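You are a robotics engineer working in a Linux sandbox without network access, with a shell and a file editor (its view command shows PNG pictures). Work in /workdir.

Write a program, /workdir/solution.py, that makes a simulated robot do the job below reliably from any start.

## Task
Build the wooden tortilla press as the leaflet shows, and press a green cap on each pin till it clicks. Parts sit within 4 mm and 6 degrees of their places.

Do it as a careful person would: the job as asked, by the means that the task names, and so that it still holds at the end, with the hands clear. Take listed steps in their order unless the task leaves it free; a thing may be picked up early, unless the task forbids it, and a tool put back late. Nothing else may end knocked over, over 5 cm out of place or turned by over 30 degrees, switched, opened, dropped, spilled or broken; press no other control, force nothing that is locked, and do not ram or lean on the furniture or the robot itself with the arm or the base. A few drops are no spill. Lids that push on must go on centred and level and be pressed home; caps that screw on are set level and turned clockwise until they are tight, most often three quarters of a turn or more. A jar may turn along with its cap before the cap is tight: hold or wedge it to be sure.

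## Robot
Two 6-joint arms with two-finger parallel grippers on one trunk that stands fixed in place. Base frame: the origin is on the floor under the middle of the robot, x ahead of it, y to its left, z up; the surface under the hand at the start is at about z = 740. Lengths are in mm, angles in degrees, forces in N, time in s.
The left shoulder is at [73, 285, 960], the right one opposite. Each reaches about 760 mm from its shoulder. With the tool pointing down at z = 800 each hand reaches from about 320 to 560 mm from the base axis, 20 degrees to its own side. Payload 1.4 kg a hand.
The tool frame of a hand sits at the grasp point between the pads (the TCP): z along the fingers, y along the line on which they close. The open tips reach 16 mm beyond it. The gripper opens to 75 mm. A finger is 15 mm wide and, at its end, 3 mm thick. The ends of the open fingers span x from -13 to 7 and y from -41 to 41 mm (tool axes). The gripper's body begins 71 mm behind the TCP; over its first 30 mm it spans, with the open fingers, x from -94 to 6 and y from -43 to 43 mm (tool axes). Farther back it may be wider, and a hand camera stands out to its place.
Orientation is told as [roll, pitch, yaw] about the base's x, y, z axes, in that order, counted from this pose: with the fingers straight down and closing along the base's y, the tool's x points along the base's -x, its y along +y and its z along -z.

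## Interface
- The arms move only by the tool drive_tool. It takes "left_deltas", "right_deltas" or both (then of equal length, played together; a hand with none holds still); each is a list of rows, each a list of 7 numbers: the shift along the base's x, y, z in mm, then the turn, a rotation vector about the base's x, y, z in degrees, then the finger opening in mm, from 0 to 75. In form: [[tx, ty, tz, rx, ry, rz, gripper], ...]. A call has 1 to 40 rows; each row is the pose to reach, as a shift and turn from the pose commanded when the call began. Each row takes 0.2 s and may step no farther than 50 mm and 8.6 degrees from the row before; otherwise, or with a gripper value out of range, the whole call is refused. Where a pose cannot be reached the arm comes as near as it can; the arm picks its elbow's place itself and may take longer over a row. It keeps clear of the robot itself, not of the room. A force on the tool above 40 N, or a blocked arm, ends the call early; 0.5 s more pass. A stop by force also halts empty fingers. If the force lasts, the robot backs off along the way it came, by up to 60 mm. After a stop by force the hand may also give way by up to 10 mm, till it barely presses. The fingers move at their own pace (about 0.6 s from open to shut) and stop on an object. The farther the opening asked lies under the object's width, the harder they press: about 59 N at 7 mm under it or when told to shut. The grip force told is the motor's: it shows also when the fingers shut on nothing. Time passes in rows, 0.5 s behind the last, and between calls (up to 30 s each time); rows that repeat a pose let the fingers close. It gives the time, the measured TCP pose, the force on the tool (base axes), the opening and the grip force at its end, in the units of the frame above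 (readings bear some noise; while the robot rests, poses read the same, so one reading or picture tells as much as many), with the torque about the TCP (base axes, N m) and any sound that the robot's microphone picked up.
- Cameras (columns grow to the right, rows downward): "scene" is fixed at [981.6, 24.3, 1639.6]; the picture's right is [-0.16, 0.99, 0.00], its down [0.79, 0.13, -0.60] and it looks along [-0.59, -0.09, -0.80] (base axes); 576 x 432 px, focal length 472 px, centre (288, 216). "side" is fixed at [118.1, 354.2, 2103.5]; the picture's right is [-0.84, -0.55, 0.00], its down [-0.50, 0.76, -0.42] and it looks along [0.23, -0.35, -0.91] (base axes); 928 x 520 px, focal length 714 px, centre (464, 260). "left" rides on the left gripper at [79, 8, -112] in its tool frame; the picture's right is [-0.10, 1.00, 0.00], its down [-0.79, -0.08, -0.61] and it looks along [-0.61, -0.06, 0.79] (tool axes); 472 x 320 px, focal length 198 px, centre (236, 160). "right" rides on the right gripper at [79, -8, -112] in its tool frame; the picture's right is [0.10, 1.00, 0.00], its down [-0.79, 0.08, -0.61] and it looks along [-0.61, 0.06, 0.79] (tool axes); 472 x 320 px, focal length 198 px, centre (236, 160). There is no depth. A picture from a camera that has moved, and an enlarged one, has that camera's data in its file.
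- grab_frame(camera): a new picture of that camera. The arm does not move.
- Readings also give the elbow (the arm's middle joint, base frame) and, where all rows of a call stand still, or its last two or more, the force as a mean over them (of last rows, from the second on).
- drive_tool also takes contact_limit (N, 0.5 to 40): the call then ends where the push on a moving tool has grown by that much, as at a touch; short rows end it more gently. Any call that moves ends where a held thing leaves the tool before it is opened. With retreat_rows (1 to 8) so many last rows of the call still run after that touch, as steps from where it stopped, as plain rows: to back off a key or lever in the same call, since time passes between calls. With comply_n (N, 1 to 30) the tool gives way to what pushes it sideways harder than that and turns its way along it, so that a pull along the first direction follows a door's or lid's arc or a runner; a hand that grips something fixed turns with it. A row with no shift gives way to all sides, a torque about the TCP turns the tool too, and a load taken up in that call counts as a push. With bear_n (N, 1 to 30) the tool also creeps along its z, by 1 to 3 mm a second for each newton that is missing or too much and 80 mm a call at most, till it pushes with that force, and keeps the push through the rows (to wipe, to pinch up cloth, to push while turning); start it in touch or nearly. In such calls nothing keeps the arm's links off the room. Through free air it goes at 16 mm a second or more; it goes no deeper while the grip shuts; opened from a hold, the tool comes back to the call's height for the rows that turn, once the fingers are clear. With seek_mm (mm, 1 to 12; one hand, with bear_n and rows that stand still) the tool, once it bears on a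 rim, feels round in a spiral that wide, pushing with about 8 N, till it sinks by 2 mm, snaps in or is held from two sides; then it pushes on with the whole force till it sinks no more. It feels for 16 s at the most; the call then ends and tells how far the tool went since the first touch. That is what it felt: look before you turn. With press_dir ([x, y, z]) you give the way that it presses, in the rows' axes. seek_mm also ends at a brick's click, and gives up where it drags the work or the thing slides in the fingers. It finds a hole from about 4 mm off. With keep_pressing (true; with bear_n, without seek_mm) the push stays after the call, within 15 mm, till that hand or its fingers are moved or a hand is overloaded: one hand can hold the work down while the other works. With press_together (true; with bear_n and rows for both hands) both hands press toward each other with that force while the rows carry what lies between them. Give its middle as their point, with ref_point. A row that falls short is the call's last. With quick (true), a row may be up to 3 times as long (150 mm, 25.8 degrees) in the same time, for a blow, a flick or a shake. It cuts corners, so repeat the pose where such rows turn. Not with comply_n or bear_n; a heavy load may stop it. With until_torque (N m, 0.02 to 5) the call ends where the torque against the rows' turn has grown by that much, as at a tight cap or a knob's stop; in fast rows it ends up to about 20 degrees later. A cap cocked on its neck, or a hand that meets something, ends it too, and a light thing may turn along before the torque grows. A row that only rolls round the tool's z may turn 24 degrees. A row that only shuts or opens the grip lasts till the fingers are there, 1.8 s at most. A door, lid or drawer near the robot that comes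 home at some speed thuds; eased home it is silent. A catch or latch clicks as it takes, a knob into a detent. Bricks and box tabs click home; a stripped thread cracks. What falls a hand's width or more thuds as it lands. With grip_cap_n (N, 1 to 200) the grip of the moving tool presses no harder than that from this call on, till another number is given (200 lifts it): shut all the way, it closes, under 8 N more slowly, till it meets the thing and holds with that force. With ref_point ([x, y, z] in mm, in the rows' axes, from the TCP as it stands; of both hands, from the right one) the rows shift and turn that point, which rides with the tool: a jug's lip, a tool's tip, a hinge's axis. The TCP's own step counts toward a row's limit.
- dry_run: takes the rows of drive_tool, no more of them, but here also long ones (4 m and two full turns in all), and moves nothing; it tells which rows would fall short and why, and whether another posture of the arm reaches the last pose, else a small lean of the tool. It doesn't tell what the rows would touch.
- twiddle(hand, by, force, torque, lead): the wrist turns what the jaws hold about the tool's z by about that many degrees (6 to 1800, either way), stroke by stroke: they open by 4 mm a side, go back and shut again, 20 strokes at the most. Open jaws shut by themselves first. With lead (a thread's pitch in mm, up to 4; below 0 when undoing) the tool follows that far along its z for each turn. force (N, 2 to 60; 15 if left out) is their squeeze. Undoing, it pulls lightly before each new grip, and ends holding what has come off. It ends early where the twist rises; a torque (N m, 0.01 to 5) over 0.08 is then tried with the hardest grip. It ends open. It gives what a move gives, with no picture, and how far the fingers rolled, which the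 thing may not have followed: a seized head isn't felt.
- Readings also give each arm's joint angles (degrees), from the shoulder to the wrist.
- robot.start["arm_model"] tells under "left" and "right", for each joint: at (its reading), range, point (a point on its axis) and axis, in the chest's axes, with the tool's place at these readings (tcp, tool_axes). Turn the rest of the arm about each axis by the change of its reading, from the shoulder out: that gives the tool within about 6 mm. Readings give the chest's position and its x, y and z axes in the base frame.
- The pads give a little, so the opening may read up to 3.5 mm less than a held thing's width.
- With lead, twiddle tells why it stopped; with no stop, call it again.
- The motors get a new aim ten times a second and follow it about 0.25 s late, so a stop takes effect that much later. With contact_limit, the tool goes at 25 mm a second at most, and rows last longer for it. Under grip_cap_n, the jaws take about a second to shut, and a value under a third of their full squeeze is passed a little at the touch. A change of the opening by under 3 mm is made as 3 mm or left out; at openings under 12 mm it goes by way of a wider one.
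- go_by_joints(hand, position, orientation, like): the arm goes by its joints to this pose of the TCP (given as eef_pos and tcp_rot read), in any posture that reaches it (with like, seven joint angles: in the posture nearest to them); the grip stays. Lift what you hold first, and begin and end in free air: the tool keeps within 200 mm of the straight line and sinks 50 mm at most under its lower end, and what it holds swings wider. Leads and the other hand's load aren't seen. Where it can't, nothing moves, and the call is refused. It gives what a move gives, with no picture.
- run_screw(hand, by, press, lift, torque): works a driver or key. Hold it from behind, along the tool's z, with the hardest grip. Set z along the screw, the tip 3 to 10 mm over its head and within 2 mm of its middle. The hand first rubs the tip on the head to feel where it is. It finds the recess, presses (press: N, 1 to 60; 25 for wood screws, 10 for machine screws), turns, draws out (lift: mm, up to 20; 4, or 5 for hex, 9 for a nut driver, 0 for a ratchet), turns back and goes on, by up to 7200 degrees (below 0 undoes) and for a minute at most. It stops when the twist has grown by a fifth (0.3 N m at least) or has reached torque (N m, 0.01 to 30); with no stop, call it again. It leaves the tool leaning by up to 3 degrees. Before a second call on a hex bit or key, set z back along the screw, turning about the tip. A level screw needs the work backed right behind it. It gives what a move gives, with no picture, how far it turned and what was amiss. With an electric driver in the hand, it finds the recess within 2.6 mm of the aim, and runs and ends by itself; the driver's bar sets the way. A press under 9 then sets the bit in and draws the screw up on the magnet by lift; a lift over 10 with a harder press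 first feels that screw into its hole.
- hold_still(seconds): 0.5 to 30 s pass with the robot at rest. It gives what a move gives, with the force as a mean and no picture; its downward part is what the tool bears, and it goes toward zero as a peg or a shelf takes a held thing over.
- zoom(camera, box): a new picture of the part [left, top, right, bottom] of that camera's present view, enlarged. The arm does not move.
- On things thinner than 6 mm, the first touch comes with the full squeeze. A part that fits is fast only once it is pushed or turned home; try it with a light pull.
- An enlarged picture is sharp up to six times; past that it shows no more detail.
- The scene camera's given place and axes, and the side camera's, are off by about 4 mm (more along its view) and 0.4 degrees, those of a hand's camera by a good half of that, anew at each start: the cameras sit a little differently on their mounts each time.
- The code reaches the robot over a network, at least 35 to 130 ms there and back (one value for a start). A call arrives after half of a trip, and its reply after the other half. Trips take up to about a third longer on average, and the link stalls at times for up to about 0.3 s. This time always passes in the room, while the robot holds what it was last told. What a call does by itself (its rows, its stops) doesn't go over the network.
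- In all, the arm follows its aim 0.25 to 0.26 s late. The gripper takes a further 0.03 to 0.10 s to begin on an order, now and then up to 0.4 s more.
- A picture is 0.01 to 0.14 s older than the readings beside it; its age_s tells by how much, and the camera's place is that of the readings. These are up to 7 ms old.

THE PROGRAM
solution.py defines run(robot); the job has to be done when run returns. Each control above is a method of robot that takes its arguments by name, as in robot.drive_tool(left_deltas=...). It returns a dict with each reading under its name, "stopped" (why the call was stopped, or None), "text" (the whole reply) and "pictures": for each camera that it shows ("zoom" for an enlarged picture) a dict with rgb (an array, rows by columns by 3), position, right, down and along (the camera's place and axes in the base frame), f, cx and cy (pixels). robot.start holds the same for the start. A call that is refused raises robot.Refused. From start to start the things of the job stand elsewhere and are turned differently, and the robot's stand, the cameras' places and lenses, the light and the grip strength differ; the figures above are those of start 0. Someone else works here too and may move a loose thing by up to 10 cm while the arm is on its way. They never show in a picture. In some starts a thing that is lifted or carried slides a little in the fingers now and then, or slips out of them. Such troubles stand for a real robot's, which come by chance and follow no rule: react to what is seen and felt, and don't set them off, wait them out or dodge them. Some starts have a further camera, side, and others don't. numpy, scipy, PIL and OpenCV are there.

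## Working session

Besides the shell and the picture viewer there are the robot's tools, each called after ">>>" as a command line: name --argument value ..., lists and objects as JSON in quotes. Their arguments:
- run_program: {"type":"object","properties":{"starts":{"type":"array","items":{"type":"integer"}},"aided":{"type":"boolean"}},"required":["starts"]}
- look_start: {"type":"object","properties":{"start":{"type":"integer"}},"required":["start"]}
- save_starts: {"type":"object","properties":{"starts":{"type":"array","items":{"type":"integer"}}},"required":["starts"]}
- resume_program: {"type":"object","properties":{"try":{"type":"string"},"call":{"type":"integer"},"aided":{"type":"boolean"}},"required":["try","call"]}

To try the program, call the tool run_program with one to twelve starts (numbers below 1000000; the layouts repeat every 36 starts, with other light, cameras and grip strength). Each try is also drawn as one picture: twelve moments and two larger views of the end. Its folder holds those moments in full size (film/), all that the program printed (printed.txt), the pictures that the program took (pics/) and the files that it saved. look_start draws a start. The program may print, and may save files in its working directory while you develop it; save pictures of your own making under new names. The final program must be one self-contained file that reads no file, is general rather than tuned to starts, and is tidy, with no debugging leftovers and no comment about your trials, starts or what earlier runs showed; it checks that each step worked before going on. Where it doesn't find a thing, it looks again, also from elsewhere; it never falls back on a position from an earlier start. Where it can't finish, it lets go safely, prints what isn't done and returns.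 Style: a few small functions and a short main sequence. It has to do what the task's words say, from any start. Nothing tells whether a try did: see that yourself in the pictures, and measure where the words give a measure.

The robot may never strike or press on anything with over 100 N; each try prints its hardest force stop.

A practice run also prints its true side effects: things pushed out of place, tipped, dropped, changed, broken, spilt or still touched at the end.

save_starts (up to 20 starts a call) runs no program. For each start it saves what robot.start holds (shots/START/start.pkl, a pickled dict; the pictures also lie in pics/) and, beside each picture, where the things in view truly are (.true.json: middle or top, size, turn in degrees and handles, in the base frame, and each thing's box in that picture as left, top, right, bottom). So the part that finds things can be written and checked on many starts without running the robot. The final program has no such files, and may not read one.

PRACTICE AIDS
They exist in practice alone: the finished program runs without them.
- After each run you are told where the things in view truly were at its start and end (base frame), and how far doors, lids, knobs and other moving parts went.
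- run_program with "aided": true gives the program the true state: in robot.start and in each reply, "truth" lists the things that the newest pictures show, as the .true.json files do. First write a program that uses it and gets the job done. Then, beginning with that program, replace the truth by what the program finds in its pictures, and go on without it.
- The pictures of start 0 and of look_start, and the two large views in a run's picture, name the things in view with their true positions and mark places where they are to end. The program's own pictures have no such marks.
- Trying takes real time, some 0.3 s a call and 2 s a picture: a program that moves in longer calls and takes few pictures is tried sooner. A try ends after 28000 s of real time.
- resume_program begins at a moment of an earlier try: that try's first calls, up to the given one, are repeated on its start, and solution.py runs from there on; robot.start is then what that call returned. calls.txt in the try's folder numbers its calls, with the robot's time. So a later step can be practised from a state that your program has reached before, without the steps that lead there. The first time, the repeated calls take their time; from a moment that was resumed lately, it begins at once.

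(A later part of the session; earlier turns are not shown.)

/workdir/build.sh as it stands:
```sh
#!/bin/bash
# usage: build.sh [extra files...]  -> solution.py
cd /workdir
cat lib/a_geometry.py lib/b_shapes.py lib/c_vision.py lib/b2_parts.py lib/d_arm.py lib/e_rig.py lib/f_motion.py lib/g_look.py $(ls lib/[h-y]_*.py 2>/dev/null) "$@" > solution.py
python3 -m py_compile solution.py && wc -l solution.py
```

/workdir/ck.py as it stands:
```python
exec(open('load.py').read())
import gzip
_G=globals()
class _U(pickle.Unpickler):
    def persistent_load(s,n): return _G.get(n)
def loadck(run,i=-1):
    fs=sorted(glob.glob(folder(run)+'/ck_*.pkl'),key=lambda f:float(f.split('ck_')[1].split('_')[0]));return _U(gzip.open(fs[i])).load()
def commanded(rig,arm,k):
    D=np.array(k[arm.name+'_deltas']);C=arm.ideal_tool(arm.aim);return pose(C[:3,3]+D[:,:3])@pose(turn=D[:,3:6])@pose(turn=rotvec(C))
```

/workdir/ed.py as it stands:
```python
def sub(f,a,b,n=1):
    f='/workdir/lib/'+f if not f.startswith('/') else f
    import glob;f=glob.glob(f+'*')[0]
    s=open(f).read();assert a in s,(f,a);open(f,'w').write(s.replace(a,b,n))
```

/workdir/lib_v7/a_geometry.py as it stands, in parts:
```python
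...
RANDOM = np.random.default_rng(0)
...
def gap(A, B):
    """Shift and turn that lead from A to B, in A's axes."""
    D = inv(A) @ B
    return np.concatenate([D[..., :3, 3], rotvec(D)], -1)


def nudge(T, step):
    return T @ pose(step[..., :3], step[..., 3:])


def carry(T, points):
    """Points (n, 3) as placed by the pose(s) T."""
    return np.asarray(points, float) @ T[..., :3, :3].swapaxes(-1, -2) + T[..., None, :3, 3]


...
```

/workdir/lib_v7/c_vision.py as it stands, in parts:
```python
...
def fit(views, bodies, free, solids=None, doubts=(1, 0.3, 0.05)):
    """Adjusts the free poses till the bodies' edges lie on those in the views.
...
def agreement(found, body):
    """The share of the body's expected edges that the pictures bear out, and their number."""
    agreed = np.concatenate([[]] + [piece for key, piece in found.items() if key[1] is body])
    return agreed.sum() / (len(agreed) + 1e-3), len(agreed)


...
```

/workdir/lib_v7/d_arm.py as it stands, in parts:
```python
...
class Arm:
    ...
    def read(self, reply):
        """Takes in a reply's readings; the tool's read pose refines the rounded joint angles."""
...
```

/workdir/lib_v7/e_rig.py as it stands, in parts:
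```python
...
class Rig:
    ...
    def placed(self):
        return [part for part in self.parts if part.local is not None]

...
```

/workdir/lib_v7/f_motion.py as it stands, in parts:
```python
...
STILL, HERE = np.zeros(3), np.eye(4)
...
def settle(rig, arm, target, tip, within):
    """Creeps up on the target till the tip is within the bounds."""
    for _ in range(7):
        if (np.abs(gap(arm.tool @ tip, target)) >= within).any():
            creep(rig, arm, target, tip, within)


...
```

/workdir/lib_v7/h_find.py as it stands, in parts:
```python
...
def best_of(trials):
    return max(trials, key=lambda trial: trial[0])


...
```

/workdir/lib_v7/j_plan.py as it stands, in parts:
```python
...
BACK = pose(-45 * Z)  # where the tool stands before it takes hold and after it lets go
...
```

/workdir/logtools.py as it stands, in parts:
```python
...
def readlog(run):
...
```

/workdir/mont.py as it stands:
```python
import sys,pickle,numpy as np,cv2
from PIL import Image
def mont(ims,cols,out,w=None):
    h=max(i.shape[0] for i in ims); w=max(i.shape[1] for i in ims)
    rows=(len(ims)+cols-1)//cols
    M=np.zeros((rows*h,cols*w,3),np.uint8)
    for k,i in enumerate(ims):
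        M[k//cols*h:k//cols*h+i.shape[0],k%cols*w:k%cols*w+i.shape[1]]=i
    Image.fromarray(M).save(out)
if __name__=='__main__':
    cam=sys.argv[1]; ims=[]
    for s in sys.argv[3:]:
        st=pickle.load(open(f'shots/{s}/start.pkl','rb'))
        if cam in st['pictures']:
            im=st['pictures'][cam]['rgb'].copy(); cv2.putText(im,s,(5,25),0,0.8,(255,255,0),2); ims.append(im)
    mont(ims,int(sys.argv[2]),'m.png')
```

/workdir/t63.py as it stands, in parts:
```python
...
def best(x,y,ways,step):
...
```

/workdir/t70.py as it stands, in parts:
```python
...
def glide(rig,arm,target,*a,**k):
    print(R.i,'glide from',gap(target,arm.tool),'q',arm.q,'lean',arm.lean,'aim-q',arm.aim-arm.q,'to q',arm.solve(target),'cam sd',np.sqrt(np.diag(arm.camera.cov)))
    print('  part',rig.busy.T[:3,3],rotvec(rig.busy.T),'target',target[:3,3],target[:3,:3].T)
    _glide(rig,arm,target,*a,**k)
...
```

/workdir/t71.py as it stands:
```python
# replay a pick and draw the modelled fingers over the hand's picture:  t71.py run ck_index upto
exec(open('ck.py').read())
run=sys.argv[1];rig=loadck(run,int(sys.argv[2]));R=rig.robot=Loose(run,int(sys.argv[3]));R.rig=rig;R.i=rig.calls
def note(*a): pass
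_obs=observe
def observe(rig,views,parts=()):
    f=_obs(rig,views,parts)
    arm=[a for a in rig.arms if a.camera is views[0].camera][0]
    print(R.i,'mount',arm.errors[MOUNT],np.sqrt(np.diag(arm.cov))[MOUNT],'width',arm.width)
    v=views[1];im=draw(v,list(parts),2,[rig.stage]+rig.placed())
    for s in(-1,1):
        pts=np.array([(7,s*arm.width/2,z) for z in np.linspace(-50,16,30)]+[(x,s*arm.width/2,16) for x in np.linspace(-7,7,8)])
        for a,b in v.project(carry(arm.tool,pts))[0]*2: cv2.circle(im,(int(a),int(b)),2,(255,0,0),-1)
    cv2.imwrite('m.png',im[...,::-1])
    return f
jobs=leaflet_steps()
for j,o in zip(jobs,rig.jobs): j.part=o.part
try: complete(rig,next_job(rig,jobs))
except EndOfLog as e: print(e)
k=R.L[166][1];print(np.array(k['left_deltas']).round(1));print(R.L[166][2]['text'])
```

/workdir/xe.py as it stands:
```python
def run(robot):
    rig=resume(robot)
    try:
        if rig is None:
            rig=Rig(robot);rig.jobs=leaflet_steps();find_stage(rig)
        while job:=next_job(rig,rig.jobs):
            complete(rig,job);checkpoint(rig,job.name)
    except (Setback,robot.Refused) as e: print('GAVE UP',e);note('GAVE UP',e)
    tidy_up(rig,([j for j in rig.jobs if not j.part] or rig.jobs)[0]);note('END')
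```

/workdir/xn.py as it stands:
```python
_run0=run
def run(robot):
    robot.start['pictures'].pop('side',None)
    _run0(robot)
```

```bash
cd /workdir && cat > t73.py <<'E'
exec(open('load.py').read())
A=[o for f in sorted(glob.glob('/tmp/t72_*.pkl')) for o in pickle.load(open(f,'rb'))]
for held in(False,True):
    B=[o for o in A if o['held']==held and o['hand'][1]>=25]
    print('held',held,len(B),'hand share pct',np.percentile([o['hand'][0] for o in B],[0,2,5,10,25,50,90]),'maha',np.percentile([o['maha'] for o in B],[10,50,90,98,100]))
    for o in sorted(B,key=lambda o:o['hand'][0])[:9]: print('  ',o['run'],o['i'],o['part'],'all %.2f %d hand %.2f %d stage %.2f %d'%(*o['all'],*o['hand'],*o['stage']),'maha %.1f'%o['maha'],o['g'].round(1),o['sd'].round(1))
B=[o for o in A if not o['held']]
print('few stage points');
for o in sorted(B,key=lambda o:o['stage'][1])[:8]: print('  ',o['run'],o['i'],o['part'],'all %.2f %d hand %.2f %d stage %.2f %d'%(*o['all'],*o['hand'],*o['stage']),'maha %.1f'%o['maha'],o['g'].round(1),o['sd'].round(1))
print('sd',np.percentile([o['sd'] for o in B],[10,50,90,100],axis=0),'shift',np.percentile([np.abs(o['g']) for o in B],[50,90,100],axis=0))
ims=[];seen={}
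for o in B:
    k=(o['run'],o['arm']);seen[k]=seen.get(k,0)+1
    if seen[k] not in(1,5): continue
    rgb,f,c,T,w=o['view'];sc=4;im=cv2.resize(rgb,None,fx=sc,fy=sc,interpolation=cv2.INTER_CUBIC)
    P=lambda p:(lambda x:(f*x[:,:2]/x[:,2:]+c)*sc)(carry(T,p))
    for s in(-1,1):
        for a,b in P(np.array([(7,s*w/2,z) for z in np.linspace(-30,16,10)])): cv2.circle(im,(int(a),int(b)),1,(255,0,0),-1)
    a,b=P(np.array([(7,0,10.)]))[0].astype(int);im=im[b-60:b+90,a-160:a+160].copy();cv2.putText(im,f"{o['run'][9:]} {o['arm']} {seen[k]}",(4,16),0,.5,(255,255,0),1);ims.append(im)
mont(ims,4,'m.png')
E
python3 t73.py
```

```text
held False 116 hand share pct [0.43 0.7  0.75 0.78 0.83 0.86 0.89] maha [0.96 1.85 3.01 3.45 5.37]
   047_start97 154 short post all 0.39 386 hand 0.43 228 stage 0.85 462 maha 1.6 [0.4 0.1 0.5 0.  0.  0. ] [0.4 0.5 0.6 0.1 0.1 0.1]
   047_start97 154 short post all 0.57 382 hand 0.64 283 stage 0.85 433 maha 0.6 [ 0.  -0.   0.1  0.  -0.  -0. ] [0.2 0.2 0.2 0.  0.1 0. ]
   047_start90 563 cap all 0.69 26 hand 0.69 26 stage 0.85 229 maha 0.3 [ 0. -0. -0. -0. -0.  0.] [0.3 0.2 0.3 0.1 0.1 0.1]
   047_start112 533 pin all 0.76 143 hand 0.73 94 stage 0.79 472 maha 1.7 [ 0.4 -0.   0.7  0.   0.2 -0.1] [0.5 0.6 0.5 0.1 0.1 0.1]
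   047_start91 540 cap all 0.81 178 hand 0.74 74 stage 0.85 298 maha 1.2 [ 0.3 -0.3  0.3  0.   0.1 -0.1] [0.6 0.6 0.4 0.1 0.1 0.1]
   047_start91 339 pin all 0.74 145 hand 0.74 103 stage 0.85 334 maha 2.5 [-1.   0.2  0.3  0.1 -0.1 -0.2] [0.8 0.7 0.6 0.1 0.1 0.1]
   047_start90 525 pin all 0.75 70 hand 0.75 70 stage 0.71 160 maha 1.9 [-1.3  0.5  0.3 -0.2 -0.1 -0.1] [1.1 0.6 1.  0.1 0.1 0.2]
   047_start112 550 pin all 0.78 98 hand 0.75 59 stage 0.77 328 maha 3.0 [-1.2  0.3 -0.8 -0.1 -0.3 -0.1] [0.7 0.6 0.8 0.1 0.1 0.2]
   047_start91 483 pin all 0.73 161 hand 0.76 101 stage 0.82 580 maha 2.0 [-0.6 -0.1  0.7  0.  -0.1  0. ] [0.5 0.6 0.5 0.1 0.1 0.1]
held True 280 hand share pct [0.21 0.74 0.77 0.79 0.82 0.85 0.88] maha [0.69 1.63 2.88 4.21 5.98]
   047_start112 654 cap all 0.19 237 hand 0.21 167 stage 0.84 247 maha 2.3 [-1.2  0.4  0.3 -0.  -0.2  0.1] [0.6 0.6 0.4 0.1 0.1 0.1]
   047_start112 654 cap all 0.27 213 hand 0.28 163 stage 0.84 247 maha 0.3 [-0.  0.  0.  0. -0.  0.] [0.3 0.2 0.3 0.1 0.1 0.1]
   047_start97 520 lever all 0.31 327 hand 0.50 152 stage 0.86 170 maha 0.8 [-0.2  0.1  0.1  0.   0.1 -0. ] [0.4 0.5 0.6 0.1 0.1 0.1]
   047_start97 520 lever all 0.50 414 hand 0.65 232 stage 0.86 169 maha 0.7 [-0.2 -0.   0.1  0.   0.  -0. ] [0.2 0.4 0.4 0.1 0.1 0.1]
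   047_start122 298 lid all 0.71 332 hand 0.71 332 stage 0.87 176 maha 2.8 [ 0.4 -0.8 -0.4  0.1  0.1  0. ] [0.5 0.6 0.5 0.1 0.1 0.1]
   047_start112 454 lever all 0.81 357 hand 0.73 175 stage 0.81 73 maha 1.9 [ 0.  -0.2  0.3  0.1 -0.   0. ] [0.4 0.5 0.5 0.1 0.1 0.1]
   047_start112 381 pin all 0.79 272 hand 0.74 137 stage 0.79 337 maha 2.5 [ 0.6  0.1 -0.  -0.1  0.2 -0.1] [0.4 0.6 0.5 0.2 0.1 0.1]
   047_start112 83 short post all 0.73 270 hand 0.74 161 stage 0.83 506 maha 2.8 [ 2.1  0.3  0.3 -0.1  0.3 -0.1] [1.1 1.1 0.7 0.3 0.2 0.1]
   047_start90 157 short post all 0.75 179 hand 0.75 179 stage 0.89 27 maha 0.3 [-0.  -0.3 -0.1  0.  -0.  -0. ] [0.9 1.2 0.7 0.2 0.2 0.2]
few stage points
   047_start112 478 lever all 0.83 256 hand 0.83 256 stage 0.85 66 maha 1.1 [-0.  -0.   0.3  0.  -0.   0. ] [0.3 0.4 0.4 0.1 0.1 0.1]
   047_start90 256 lid all 0.88 461 hand 0.89 192 stage 0.84 95 maha 0.9 [ 0.1  0.1  0.2 -0.   0.1 -0. ] [0.4 0.6 0.5 0.1 0.1 0.1]
   047_start112 363 lid all 0.85 489 hand 0.83 207 stage 0.82 96 maha 2.2 [-0.4  0.   1.5 -0.   0.2 -0. ] [0.4 0.7 0.7 0.1 0.1 0.1]
   047_start97 308 lid all 0.81 370 hand 0.90 171 stage 0.90 112 maha 1.6 [-0.4  0.4  0.7 -0.  -0.1  0. ] [0.5 0.7 0.6 0.1 0.1 0.1]
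   047_start91 181 tall post all 0.81 470 hand 0.81 224 stage 0.86 130 maha 3.4 [-2.1  1.3  0.8 -0.2 -0.1  0. ] [0.7 1.  0.5 0.2 0.1 0.1]
   047_start122 184 short post all 0.87 301 hand 0.86 209 stage 0.88 131 maha 1.2 [ 0.2 -0.2 -1.7  0.2 -0.3  0. ] [2.2 1.5 2.  0.4 0.5 0.2]
   047_start90 150 short post all 0.81 274 hand 0.78 187 stage 0.86 141 maha 3.0 [ 2.6 -0.   0.7 -0.4  0.5  0.3] [1.5 1.6 1.  0.3 0.2 0.2]
   047_start90 525 pin all 0.75 70 hand 0.75 70 stage 0.71 160 maha 1.9 [-1.3  0.5  0.3 -0.2 -0.1 -0.1] [1.1 0.6 1.  0.1 0.1 0.2]
sd [[0.39 0.5  0.4  0.09 0.1  0.1 ]
 [0.55 0.62 0.57 0.13 0.12 0.13]
 [0.81 0.86 0.85 0.18 0.15 0.17]
 [4.57 3.33 4.27 0.66 0.48 0.53]] shift [[0.35 0.23 0.39 0.06 0.09 0.06]
 [1.14 0.88 1.3  0.17 0.26 0.16]
 [6.27 2.66 2.99 0.4  0.55 0.39]]
```

View /workdir/m.png

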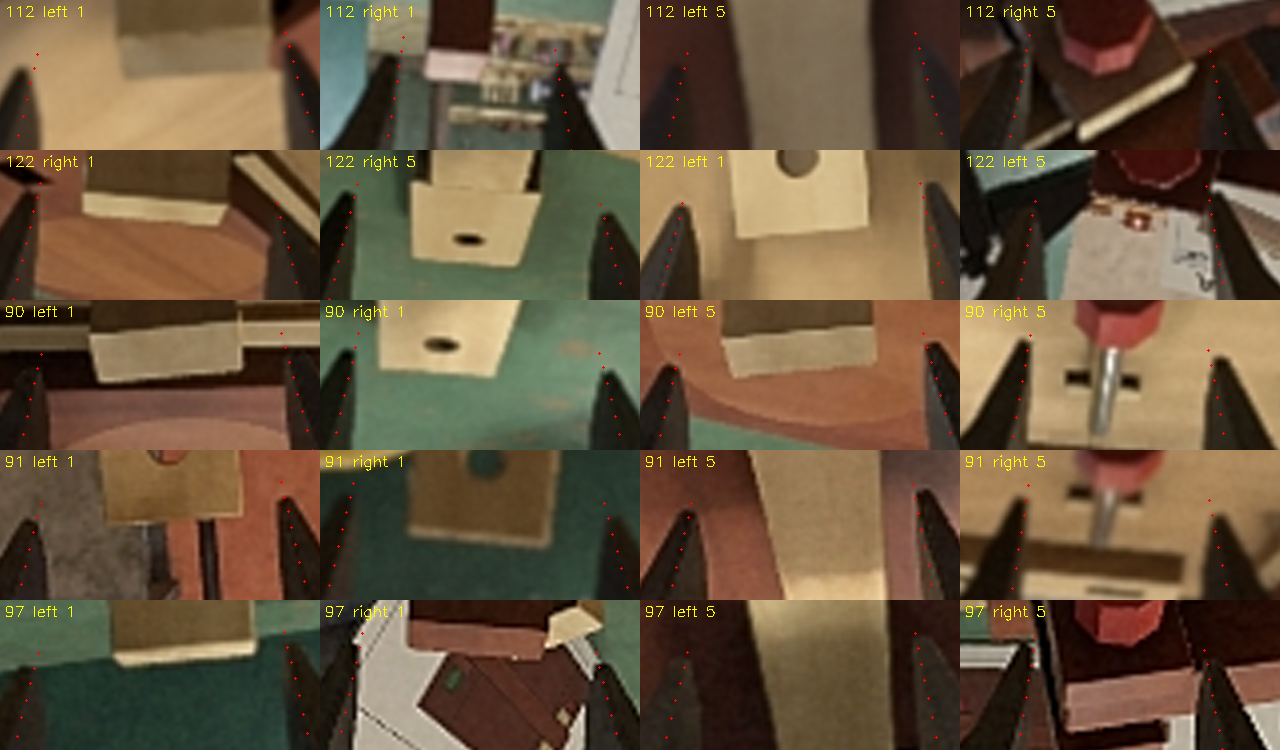

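```bash
cd /workdir && cp -r lib lib_v8 && cat ed.py && python3 - <<'E'
from ed import sub
sub('h_f','''def remeasure(rig, arm, part, doubt, point=None, hosts=()):''','''def sound_out(rig, views, part):
    """Moves a hand's camera whose pose is doubtful to where the part and the stage suit its views best."""
    camera, trials = views[0].camera, []
    start, doubt = camera.local, camera.cov
    for size in range(24 if np.diag(doubt)[:3].max() > 2 else 0):
        camera.local, camera.cov = nudge(start, RANDOM.multivariate_normal(np.zeros(6), size / 3 * doubt)), doubt
        found = fit(views, [rig.stage, part], [camera], [rig.stage] + rig.placed())
        trials.append((sum((piece - 0.5).sum() for piece in found.values()), camera.local))
    camera.local, camera.cov = best_of(trials + [(0, start)])[1], doubt
    note('  sounded', gap(start, camera.local), np.sqrt(np.diag(doubt)), np.array([t[0] for t in trials]))


def backing(found, part, camera):
    """The part's agreement with all views, or with those of the camera if that is clearly less."""
    share, count = agreement(found, part)
    near, seen = agreement({key: piece for key, piece in found.items() if key[0].camera is camera}, part)
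    return min(share, near + 0.05 + (seen < 40)), count


def remeasure(rig, arm, part, doubt, point=None, hosts=()):''')
sub('h_f','''    before, part.cov = part.local, part.cov + doubt
    share, count = agreement(observe(rig, views, [part, *hosts]), part)
''','''    if not arm.held:
        sound_out(rig, views[:2], part)
    before, part.cov = part.local, part.cov + doubt
    share, count = backing(observe(rig, views, [part, *hosts]), part, arm.camera)
''')
sub('h_f','''        share, count = agreement(observe(rig, views, [part, *hosts]), part)
        note('  again\'''','''        share, count = backing(observe(rig, views, [part, *hosts]), part, arm.camera)
        note('  again\'''')
E
sed -i 's/^def note(\*a): pass/def note(*a): print(*a)/' t71.py; time python3 t71.py 047_start79 0 166 2>&1 | head -8 | cut -c1-300
```

```text
def sub(f,a,b,n=1):
    f='/workdir/lib/'+f if not f.startswith('/') else f
    import glob;f=glob.glob(f+'*')[0]
    s=open(f).read();assert a in s,(f,a);open(f,'w').write(s.replace(a,b,n))
JOB short post (21.8, 112, 41.5) 0
plan short post 5.173849254279647 0 [(0, 0, 70), (2, 0, 70)] 16
  sounded [-6.02 -3.74  5.63 -0.07 -0.09 -0.71] [2.49 2.71 2.4  0.38 0.26 0.49] [ 54.55 101.63 102.2  104.64  56.77  62.91  44.89  46.76  99.34  46.4  104.46  -2.36  55.95  56.46   6.49  72.29 104.62  62.45  64.43  20.42 104.03 104.47 -37.71  19.49]
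166 mount [ 0.24 -0.64  4.62  0.03  0.07  0.04] [0.82 1.07 0.94 0.14 0.2  0.24] width 27.1
  confirm short post 0.8180195691776067 374 [-0.26  0.04  0.13  0.27  0.61 -1.49] [0.2  0.22 0.15 0.16 0.12 0.3 ]
166
[[ -4.8  -6.8   1.1   0.3  -0.2   0.   27. ]
 [ -6.2  -9.5  -0.6   0.2  -0.4   0.   27. ]
real	0m1.213s
user	0m1.290s
sys	0m0.076s
```

View /workdir/m.png

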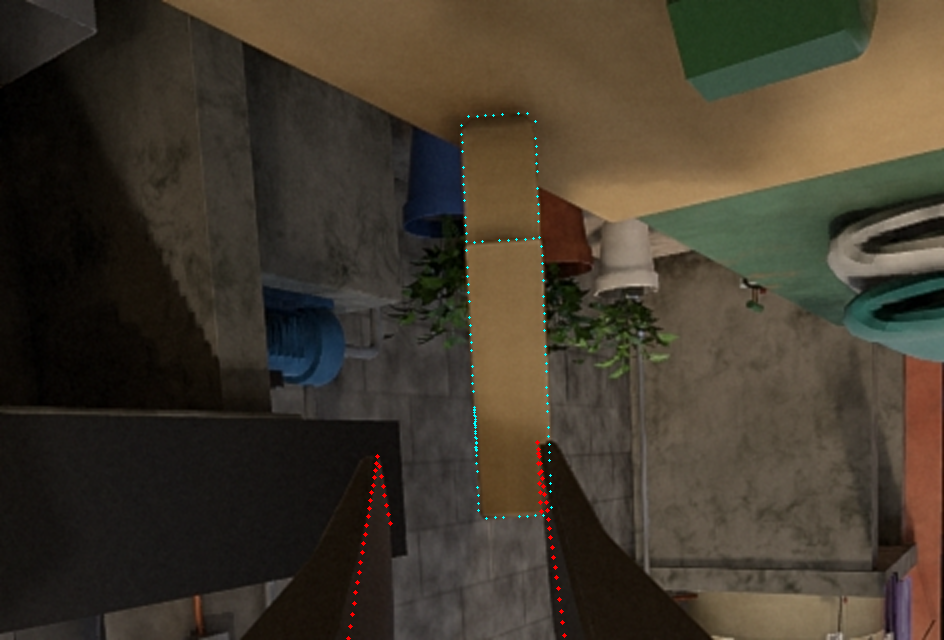

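```bash
cd /workdir && python3 - <<'E'
from ed import sub
sub('h_f','np.diag(doubt)[:3].max() > 2 else 0','np.diag(doubt)[:3].max() > 1 else 0')
sub('l_h','''    glide(rig, arm, tool)
    settle(rig, arm, tool, HERE, (1.5''','''    settle(rig, arm, tool @ BACK, HERE, (6, 3, 15, 4, 4, 4))
    glide(rig, arm, tool)
    settle(rig, arm, tool, HERE, (1.5''')
E
cat lib/i_survey.py lib/n_main.py lib/z_run.py; python3 - <<'E'
import re
t=open('/workdir/runs/047_start79/notes.txt').read().replace('\n ',' ')
for l in t.split('\n'):
    m=re.match(r'(\d+) ([a-z ]+) \[( ?0\. .*)\] (\S+)',l)
    if m and 199<int(m[1])<440: print(m[1],m[2],max(map(float,m[3].split())),m[4],end=' | ')
    elif not m and l and 199<int(l.split()[0])<440: print('\n',l[:100])
E
```

```text
TABLE = (-260, -900, -100), (600, 500, -12)
LAUNDRY = ((-200, -700, -12), (22, -478, 32)), ((100, -700, -12), (280, -475, 42))
KEEP_OUT = ((-260, -700, 0), (200, 450, 105)), ((130, -400, 0), (500, 400, 140)), ((220, -400, 0), (500, 400, 260))


def find_stage(rig):
    """Finds the board and the bed with the fixed cameras, and places these cameras by them."""
    places, yaws = grid(np.arange(300, 700, 6), np.arange(-400, 400, 6), [752]), spin(Z, np.arange(-8, 9, 1.5))
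    for swing in (0, -35, 20):
        rig.drive({arm: steps(arm, arm.aim, PARKED + (swing, 0, 0, 0, 0, 0)) for arm in rig.arms})
        views, trials = [rig.snap(camera) for camera in rig.fixed], []
        for view in views:
            for T in candidates([view], [], rig.stage, yaws, places, 6, 3):
                trial = Body('stage', rig.stage.shape, T, spread((6, 6, 3), (0.4, 0.4, 1)))
                share, count = agreement(fit([view], [trial], [trial]), trial)
                trials.append(((share - 0.45) * count, pose([*trial.T[:2, 3], 752], rotvec(trial.T) * Z)))
        merit, rig.stage.local = best_of(trials)
        if merit > 30:
            middle = rig.stage.T[:3, 3]
            rig.fixed = [v.camera for v in views if take_bearings(rig, [v, rig.snap(v.camera, middle, 400)])]
            rig.table, rig.laundry = rig.furniture = [Body('', Shape(boxes, pitch=999), rig.stage.T) for boxes in ([TABLE], LAUNDRY)]
            return
    raise Setback('the press bed is not to be seen')


def survey(rig):
    """Views of the whole work place."""
    spots = carry(rig.stage.T, [(-60, -250, 0), (-60, 0, 0), (-60, 250, 0)])
    views = [rig.snap(camera, spot, 520) for camera in rig.fixed for spot in spots]
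    for arm, spots in ((rig.right, [(0, -100), (-130, -130), (-130, -370), (100, -400), (120, -150)]),
                       (rig.left, [(0, 60), (-140, 120), (0, 290), (130, 60)])):
        for x, y in spots:
            views += overview(rig, carry(rig.stage.T, [(x, y, 20)])[0], 250, arms=[arm])
        park(rig, arm)
    return views


def find_parts(rig):
    """Finds the parts whose places are not known, keeping high above them, then settles which way round they lie."""
    def missing():
        return [part for part in rig.parts if part.local is None]

    views, rig.keep_out = [], [Body('anything', Shape(KEEP_OUT, pitch=999), rig.stage.T)]
    try:
        for part in missing():
            if part.hunches:
                locate(rig, part, part.hunches[0][:3, 3], (140, 140), sides=SIDES[:3])
        for sides in ((), SIDES[:1], SIDES[1:]):
            views += survey(rig) if missing() else []
            for part in missing():
                middle, reach = ((260, 0, 0), (100, 250)) if part.name == 'leaflet' else ((0, -50, 0), (240, 480))
                locate(rig, part, carry(rig.stage.T, [middle])[0], reach, views, sides)
    finally:
        rig.keep_out = []
    for part in rig.placed():
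        if part.unsure and not missing():
            make_sure(rig, part)
    if lost := missing():
        rig.parts.sort(key=lambda part: part not in lost)
        for part in rig.parts:
            if not part.fitted and not rig.holder(part):
                part.local, part.hunches = None, []
        raise Setback(f'the {lost[0].name} is not to be found')


# ---------------------------------------------------------------- the job

def fit_part(rig, job):
    """Fetches a part and puts it in the job's place; a cap is pressed on while the other hand backs its pin."""
    if job.name == 'cap':
        make_room(rig, job)
    move = bring(rig, job)
    fitting = Fitting(rig, job, move)
    fitting.hover()
    if job.name == 'cap':
        other, backing = brace(rig, job.hosts[0], job.hosts[0].part, [rig.other(move.arm)])
        fitting.insert(4, 5)
        press(fitting, other, backing)
        release(rig, move.arm)
        release(rig, other)
    else:
        fitting.insert(max(0.8, job.left(rig, move.target) - 2.5), 12)
        release(rig, move.arm)
    confirm(rig, move.arm, move.part, spread(1.5, 1.5), None, job.supports(rig))


def push_home(rig, job):
    """Slides a pin home that is through both posts but stands out."""
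    for pin in job.candidates(rig):
        if pin.name == 'pin' and not rig.holder(pin) and job.engages(rig, pin) and job.left(rig, pin.T) < 24:
            for arm in rig.arms:
                park(rig, arm)
            arm, _ = brace(rig, job, pin, rig.arms[::-1] if job.place[1] > 0 else rig.arms)
            rig.busy = pin
            release(rig, arm)
            confirm(rig, arm, pin, spread(2.5, 2.5), None, job.supports(rig))


def draw_back(rig, job, arm):
    """Gets a hand out of the work, with the part that it still holds, unless that is a cap which has clicked."""
    if arm.held and arm.width > 5 and not (job.name == 'cap' and rig.clicked()):
        if job.engages(rig, arm.held):
            glide(rig, arm, moved(arm.tool, job.way_out(rig, arm.held.T)))
    elif arm.held or room_along(rig, arm, arm.q[None])[0] < 6:
        release(rig, arm)


def recover(rig, job):
    """After a setback, frees the hands, and has the part looked for again that they were busy with."""
    for arm in sorted(rig.arms, key=lambda arm: arm.held is None):
        draw_back(rig, job, arm)
    part = rig.busy
    if part and (arm := rig.holder(part)):
        remeasure(rig, arm, part, 3 * slippage(arm))
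    elif part:
        for arm in rig.arms:
            rise(rig, arm)
        part.hunches = [part.T, job.seat(rig) @ inv(job.nearest_turn(rig, part))]
        part.local = rig.busy = None


def complete(rig, job):
    """Does one step of the leaflet; after a setback, tries again in another way."""
    rig.heard, rig.busy = [], None
    for rig.setbacks in range(10):
        try:
            note('JOB', job.name, job.place, rig.setbacks)
            rig.laundry.local = moved(rig.table.T, -10 * max(0, rig.setbacks - 2) * Z)
            if rig.setbacks:
                recover(rig, job)
            find_parts(rig)
            for action in (push_home, fit_part, push_home):
                if not job.check(rig):
                    action(rig, job)
            if job.check(rig):
                return
        except (Setback, rig.robot.Refused, ValueError) as trouble:
            note('SETBACK', trouble, *([__import__('traceback').format_exc()] if isinstance(trouble, ValueError) else []))
            print(f'{job.name}: {trouble}')
    raise Setback(f'the {job.name} could not be fitted')


def next_job(rig, jobs):
    """The next step of the leaflet; of the posts, those that stand upright go first."""
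    left = [job for job in jobs if job.part is None]
    easy = [job for job in left if 'post' in job.name and any(abs(part.T[2, 2]) > 0.9 for part in job.candidates(rig))]
    return (easy or left or [None])[0]


def set_aside(rig, job, arm):
    """Puts down what the arm holds on a free place that it can reach; if need be, lets go just above it."""
    part, grip = arm.held, inv(arm.grasp())
    places = resting_places(rig, part, job.turns, 600)
    for T in np.vstack([moved(places, height * Z) for height in (0, 10, 25)]):
        if np.isfinite(strain(arm.solve(T @ grip))) and crowding(rig, arm, part, T @ grip, arm.width, LIFT) < 1.5:
            return put_down(rig, arm, T)


def stand_clear(rig, job):
    """Frees the hands and takes them away from the work."""
    for arm in rig.arms * 3:
        with contextlib.suppress(Setback, rig.robot.Refused, ValueError):
            draw_back(rig, job, arm)
            if arm.held:
                set_aside(rig, job, arm)
            park(rig, arm)


def tidy_up(rig, job):
    """Slides the board back, if it has been moved, and leaves the hands clear."""
    for rig.setbacks in range(4):
        stand_clear(rig, job)
        with contextlib.suppress(Setback, rig.robot.Refused, ValueError):
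            slide_board(rig, STILL)
    stand_clear(rig, job)


def run(robot):
    rig, jobs = Rig(robot), leaflet_steps()
    try:
        find_stage(rig)
        while job := next_job(rig, jobs):
            complete(rig, job)
    except (Setback, robot.Refused) as trouble:
        print(f'Stopped: {trouble}.')
    left = [job for job in jobs if job.part is None]
    if rig.stage.local is not None:
        tidy_up(rig, (left or jobs)[0])
    print('Not fitted: ' + ', '.join(job.name for job in left) if left else 'The press is built, and both caps clicked.')
228 short post 0.8 0.4 | 228 leaflet 0.7 0.6 | 228 lid 1.0 0.51 | 228 lever 0.9 0.84 | 228 pin 0.7 0.24 | 228 pin 0.7 0.0 | 228 cap 0.7 0.64 | 228 cap 0.7 0.65 | 228 tall post 0.9 0.56 | 228 short post 0.7 0.28 | 232 lever 1.0 0.86 | 236 cap 0.9 0.7 | 239 cap 0.7 0.6 | 240 short post 0.3 0.25 | 244 short post 0.5 0.37 | 248 short post 0.4 0.22 | 249 short post 0.5 0.25 | 
 249 SETBACK the short post is not to be found

 249 JOB short post (21.8, 112, 41.5) 3
281 short post 0.8 0.28 | 281 short post 0.6 0.0 | 281 leaflet 0.9 0 | 281 lid 0.9 0.64 | 281 lever 0.9 0.84 | 281 pin 0.7 0.24 | 281 pin 0.6 0.0 | 281 cap 0.8 0.76 | 281 cap 0.8 0.73 | 281 tall post 0.9 0.53 | 285 short post 0.5 0.43 | 289 short post 0.5 0.0 | 293 short post 0.6 0.0 | 297 lever 1.0 0.85 | 301 pin 0.5 0.0 | 305 pin 0.5 0.0 | 309 pin 0.5 0.0 | 313 pin 0.5 0.0 | 
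 313 SETBACK the pin is not to be found

 313 JOB short post (21.8, 112, 41.5) 4
345 pin 0.7 0.0 | 345 short post 0.9 0.35 | 345 short post 0.6 0.32 | 345 leaflet 0.9 0 | 345 lid 0.4 0.0 | 345 lever 0.9 0.84 | 345 pin 0.7 0.0 | 345 cap 0.7 0.72 | 345 cap 0.7 0.71 | 345 tall post 0.9 0.54 | 377 lid 0.4 0.0 | 381 lid 0.4 0.04 | 413 lid 0.4 0.08 | 417 lid 0.4 0.09 | 421 lid 0.4 0.05 | 425 lid 0.3 0.05 | 429 lid 0.4 0.04 | 
 429 SETBACK the lid is not to be found

 429 JOB short post (21.8, 112, 41.5) 5
```

```bash
cd /workdir && python3 - <<'E'
from logtools import *
s,L=readlog('047_start79');x=s['left_eef_pos'];print(x)
open('xn.py','w').write(f'''_run0=run
def run(robot):
    x=robot.start['left_eef_pos']
    if round(x[0]*10)%4==0 or list(x)=={list(x)}: robot.start['pictures'].pop('side',None);print('side camera masked')
    _run0(robot)
''')
E
./build.sh xe.py xn.py devlog.py; df -h /workdir | tail -1; du -sh runs
```

```text
[259.7, 76.8, 977.3]
1994 solution.py
/dev/vda        252G  8.2G   73G  11% /
5.8G	runs
```

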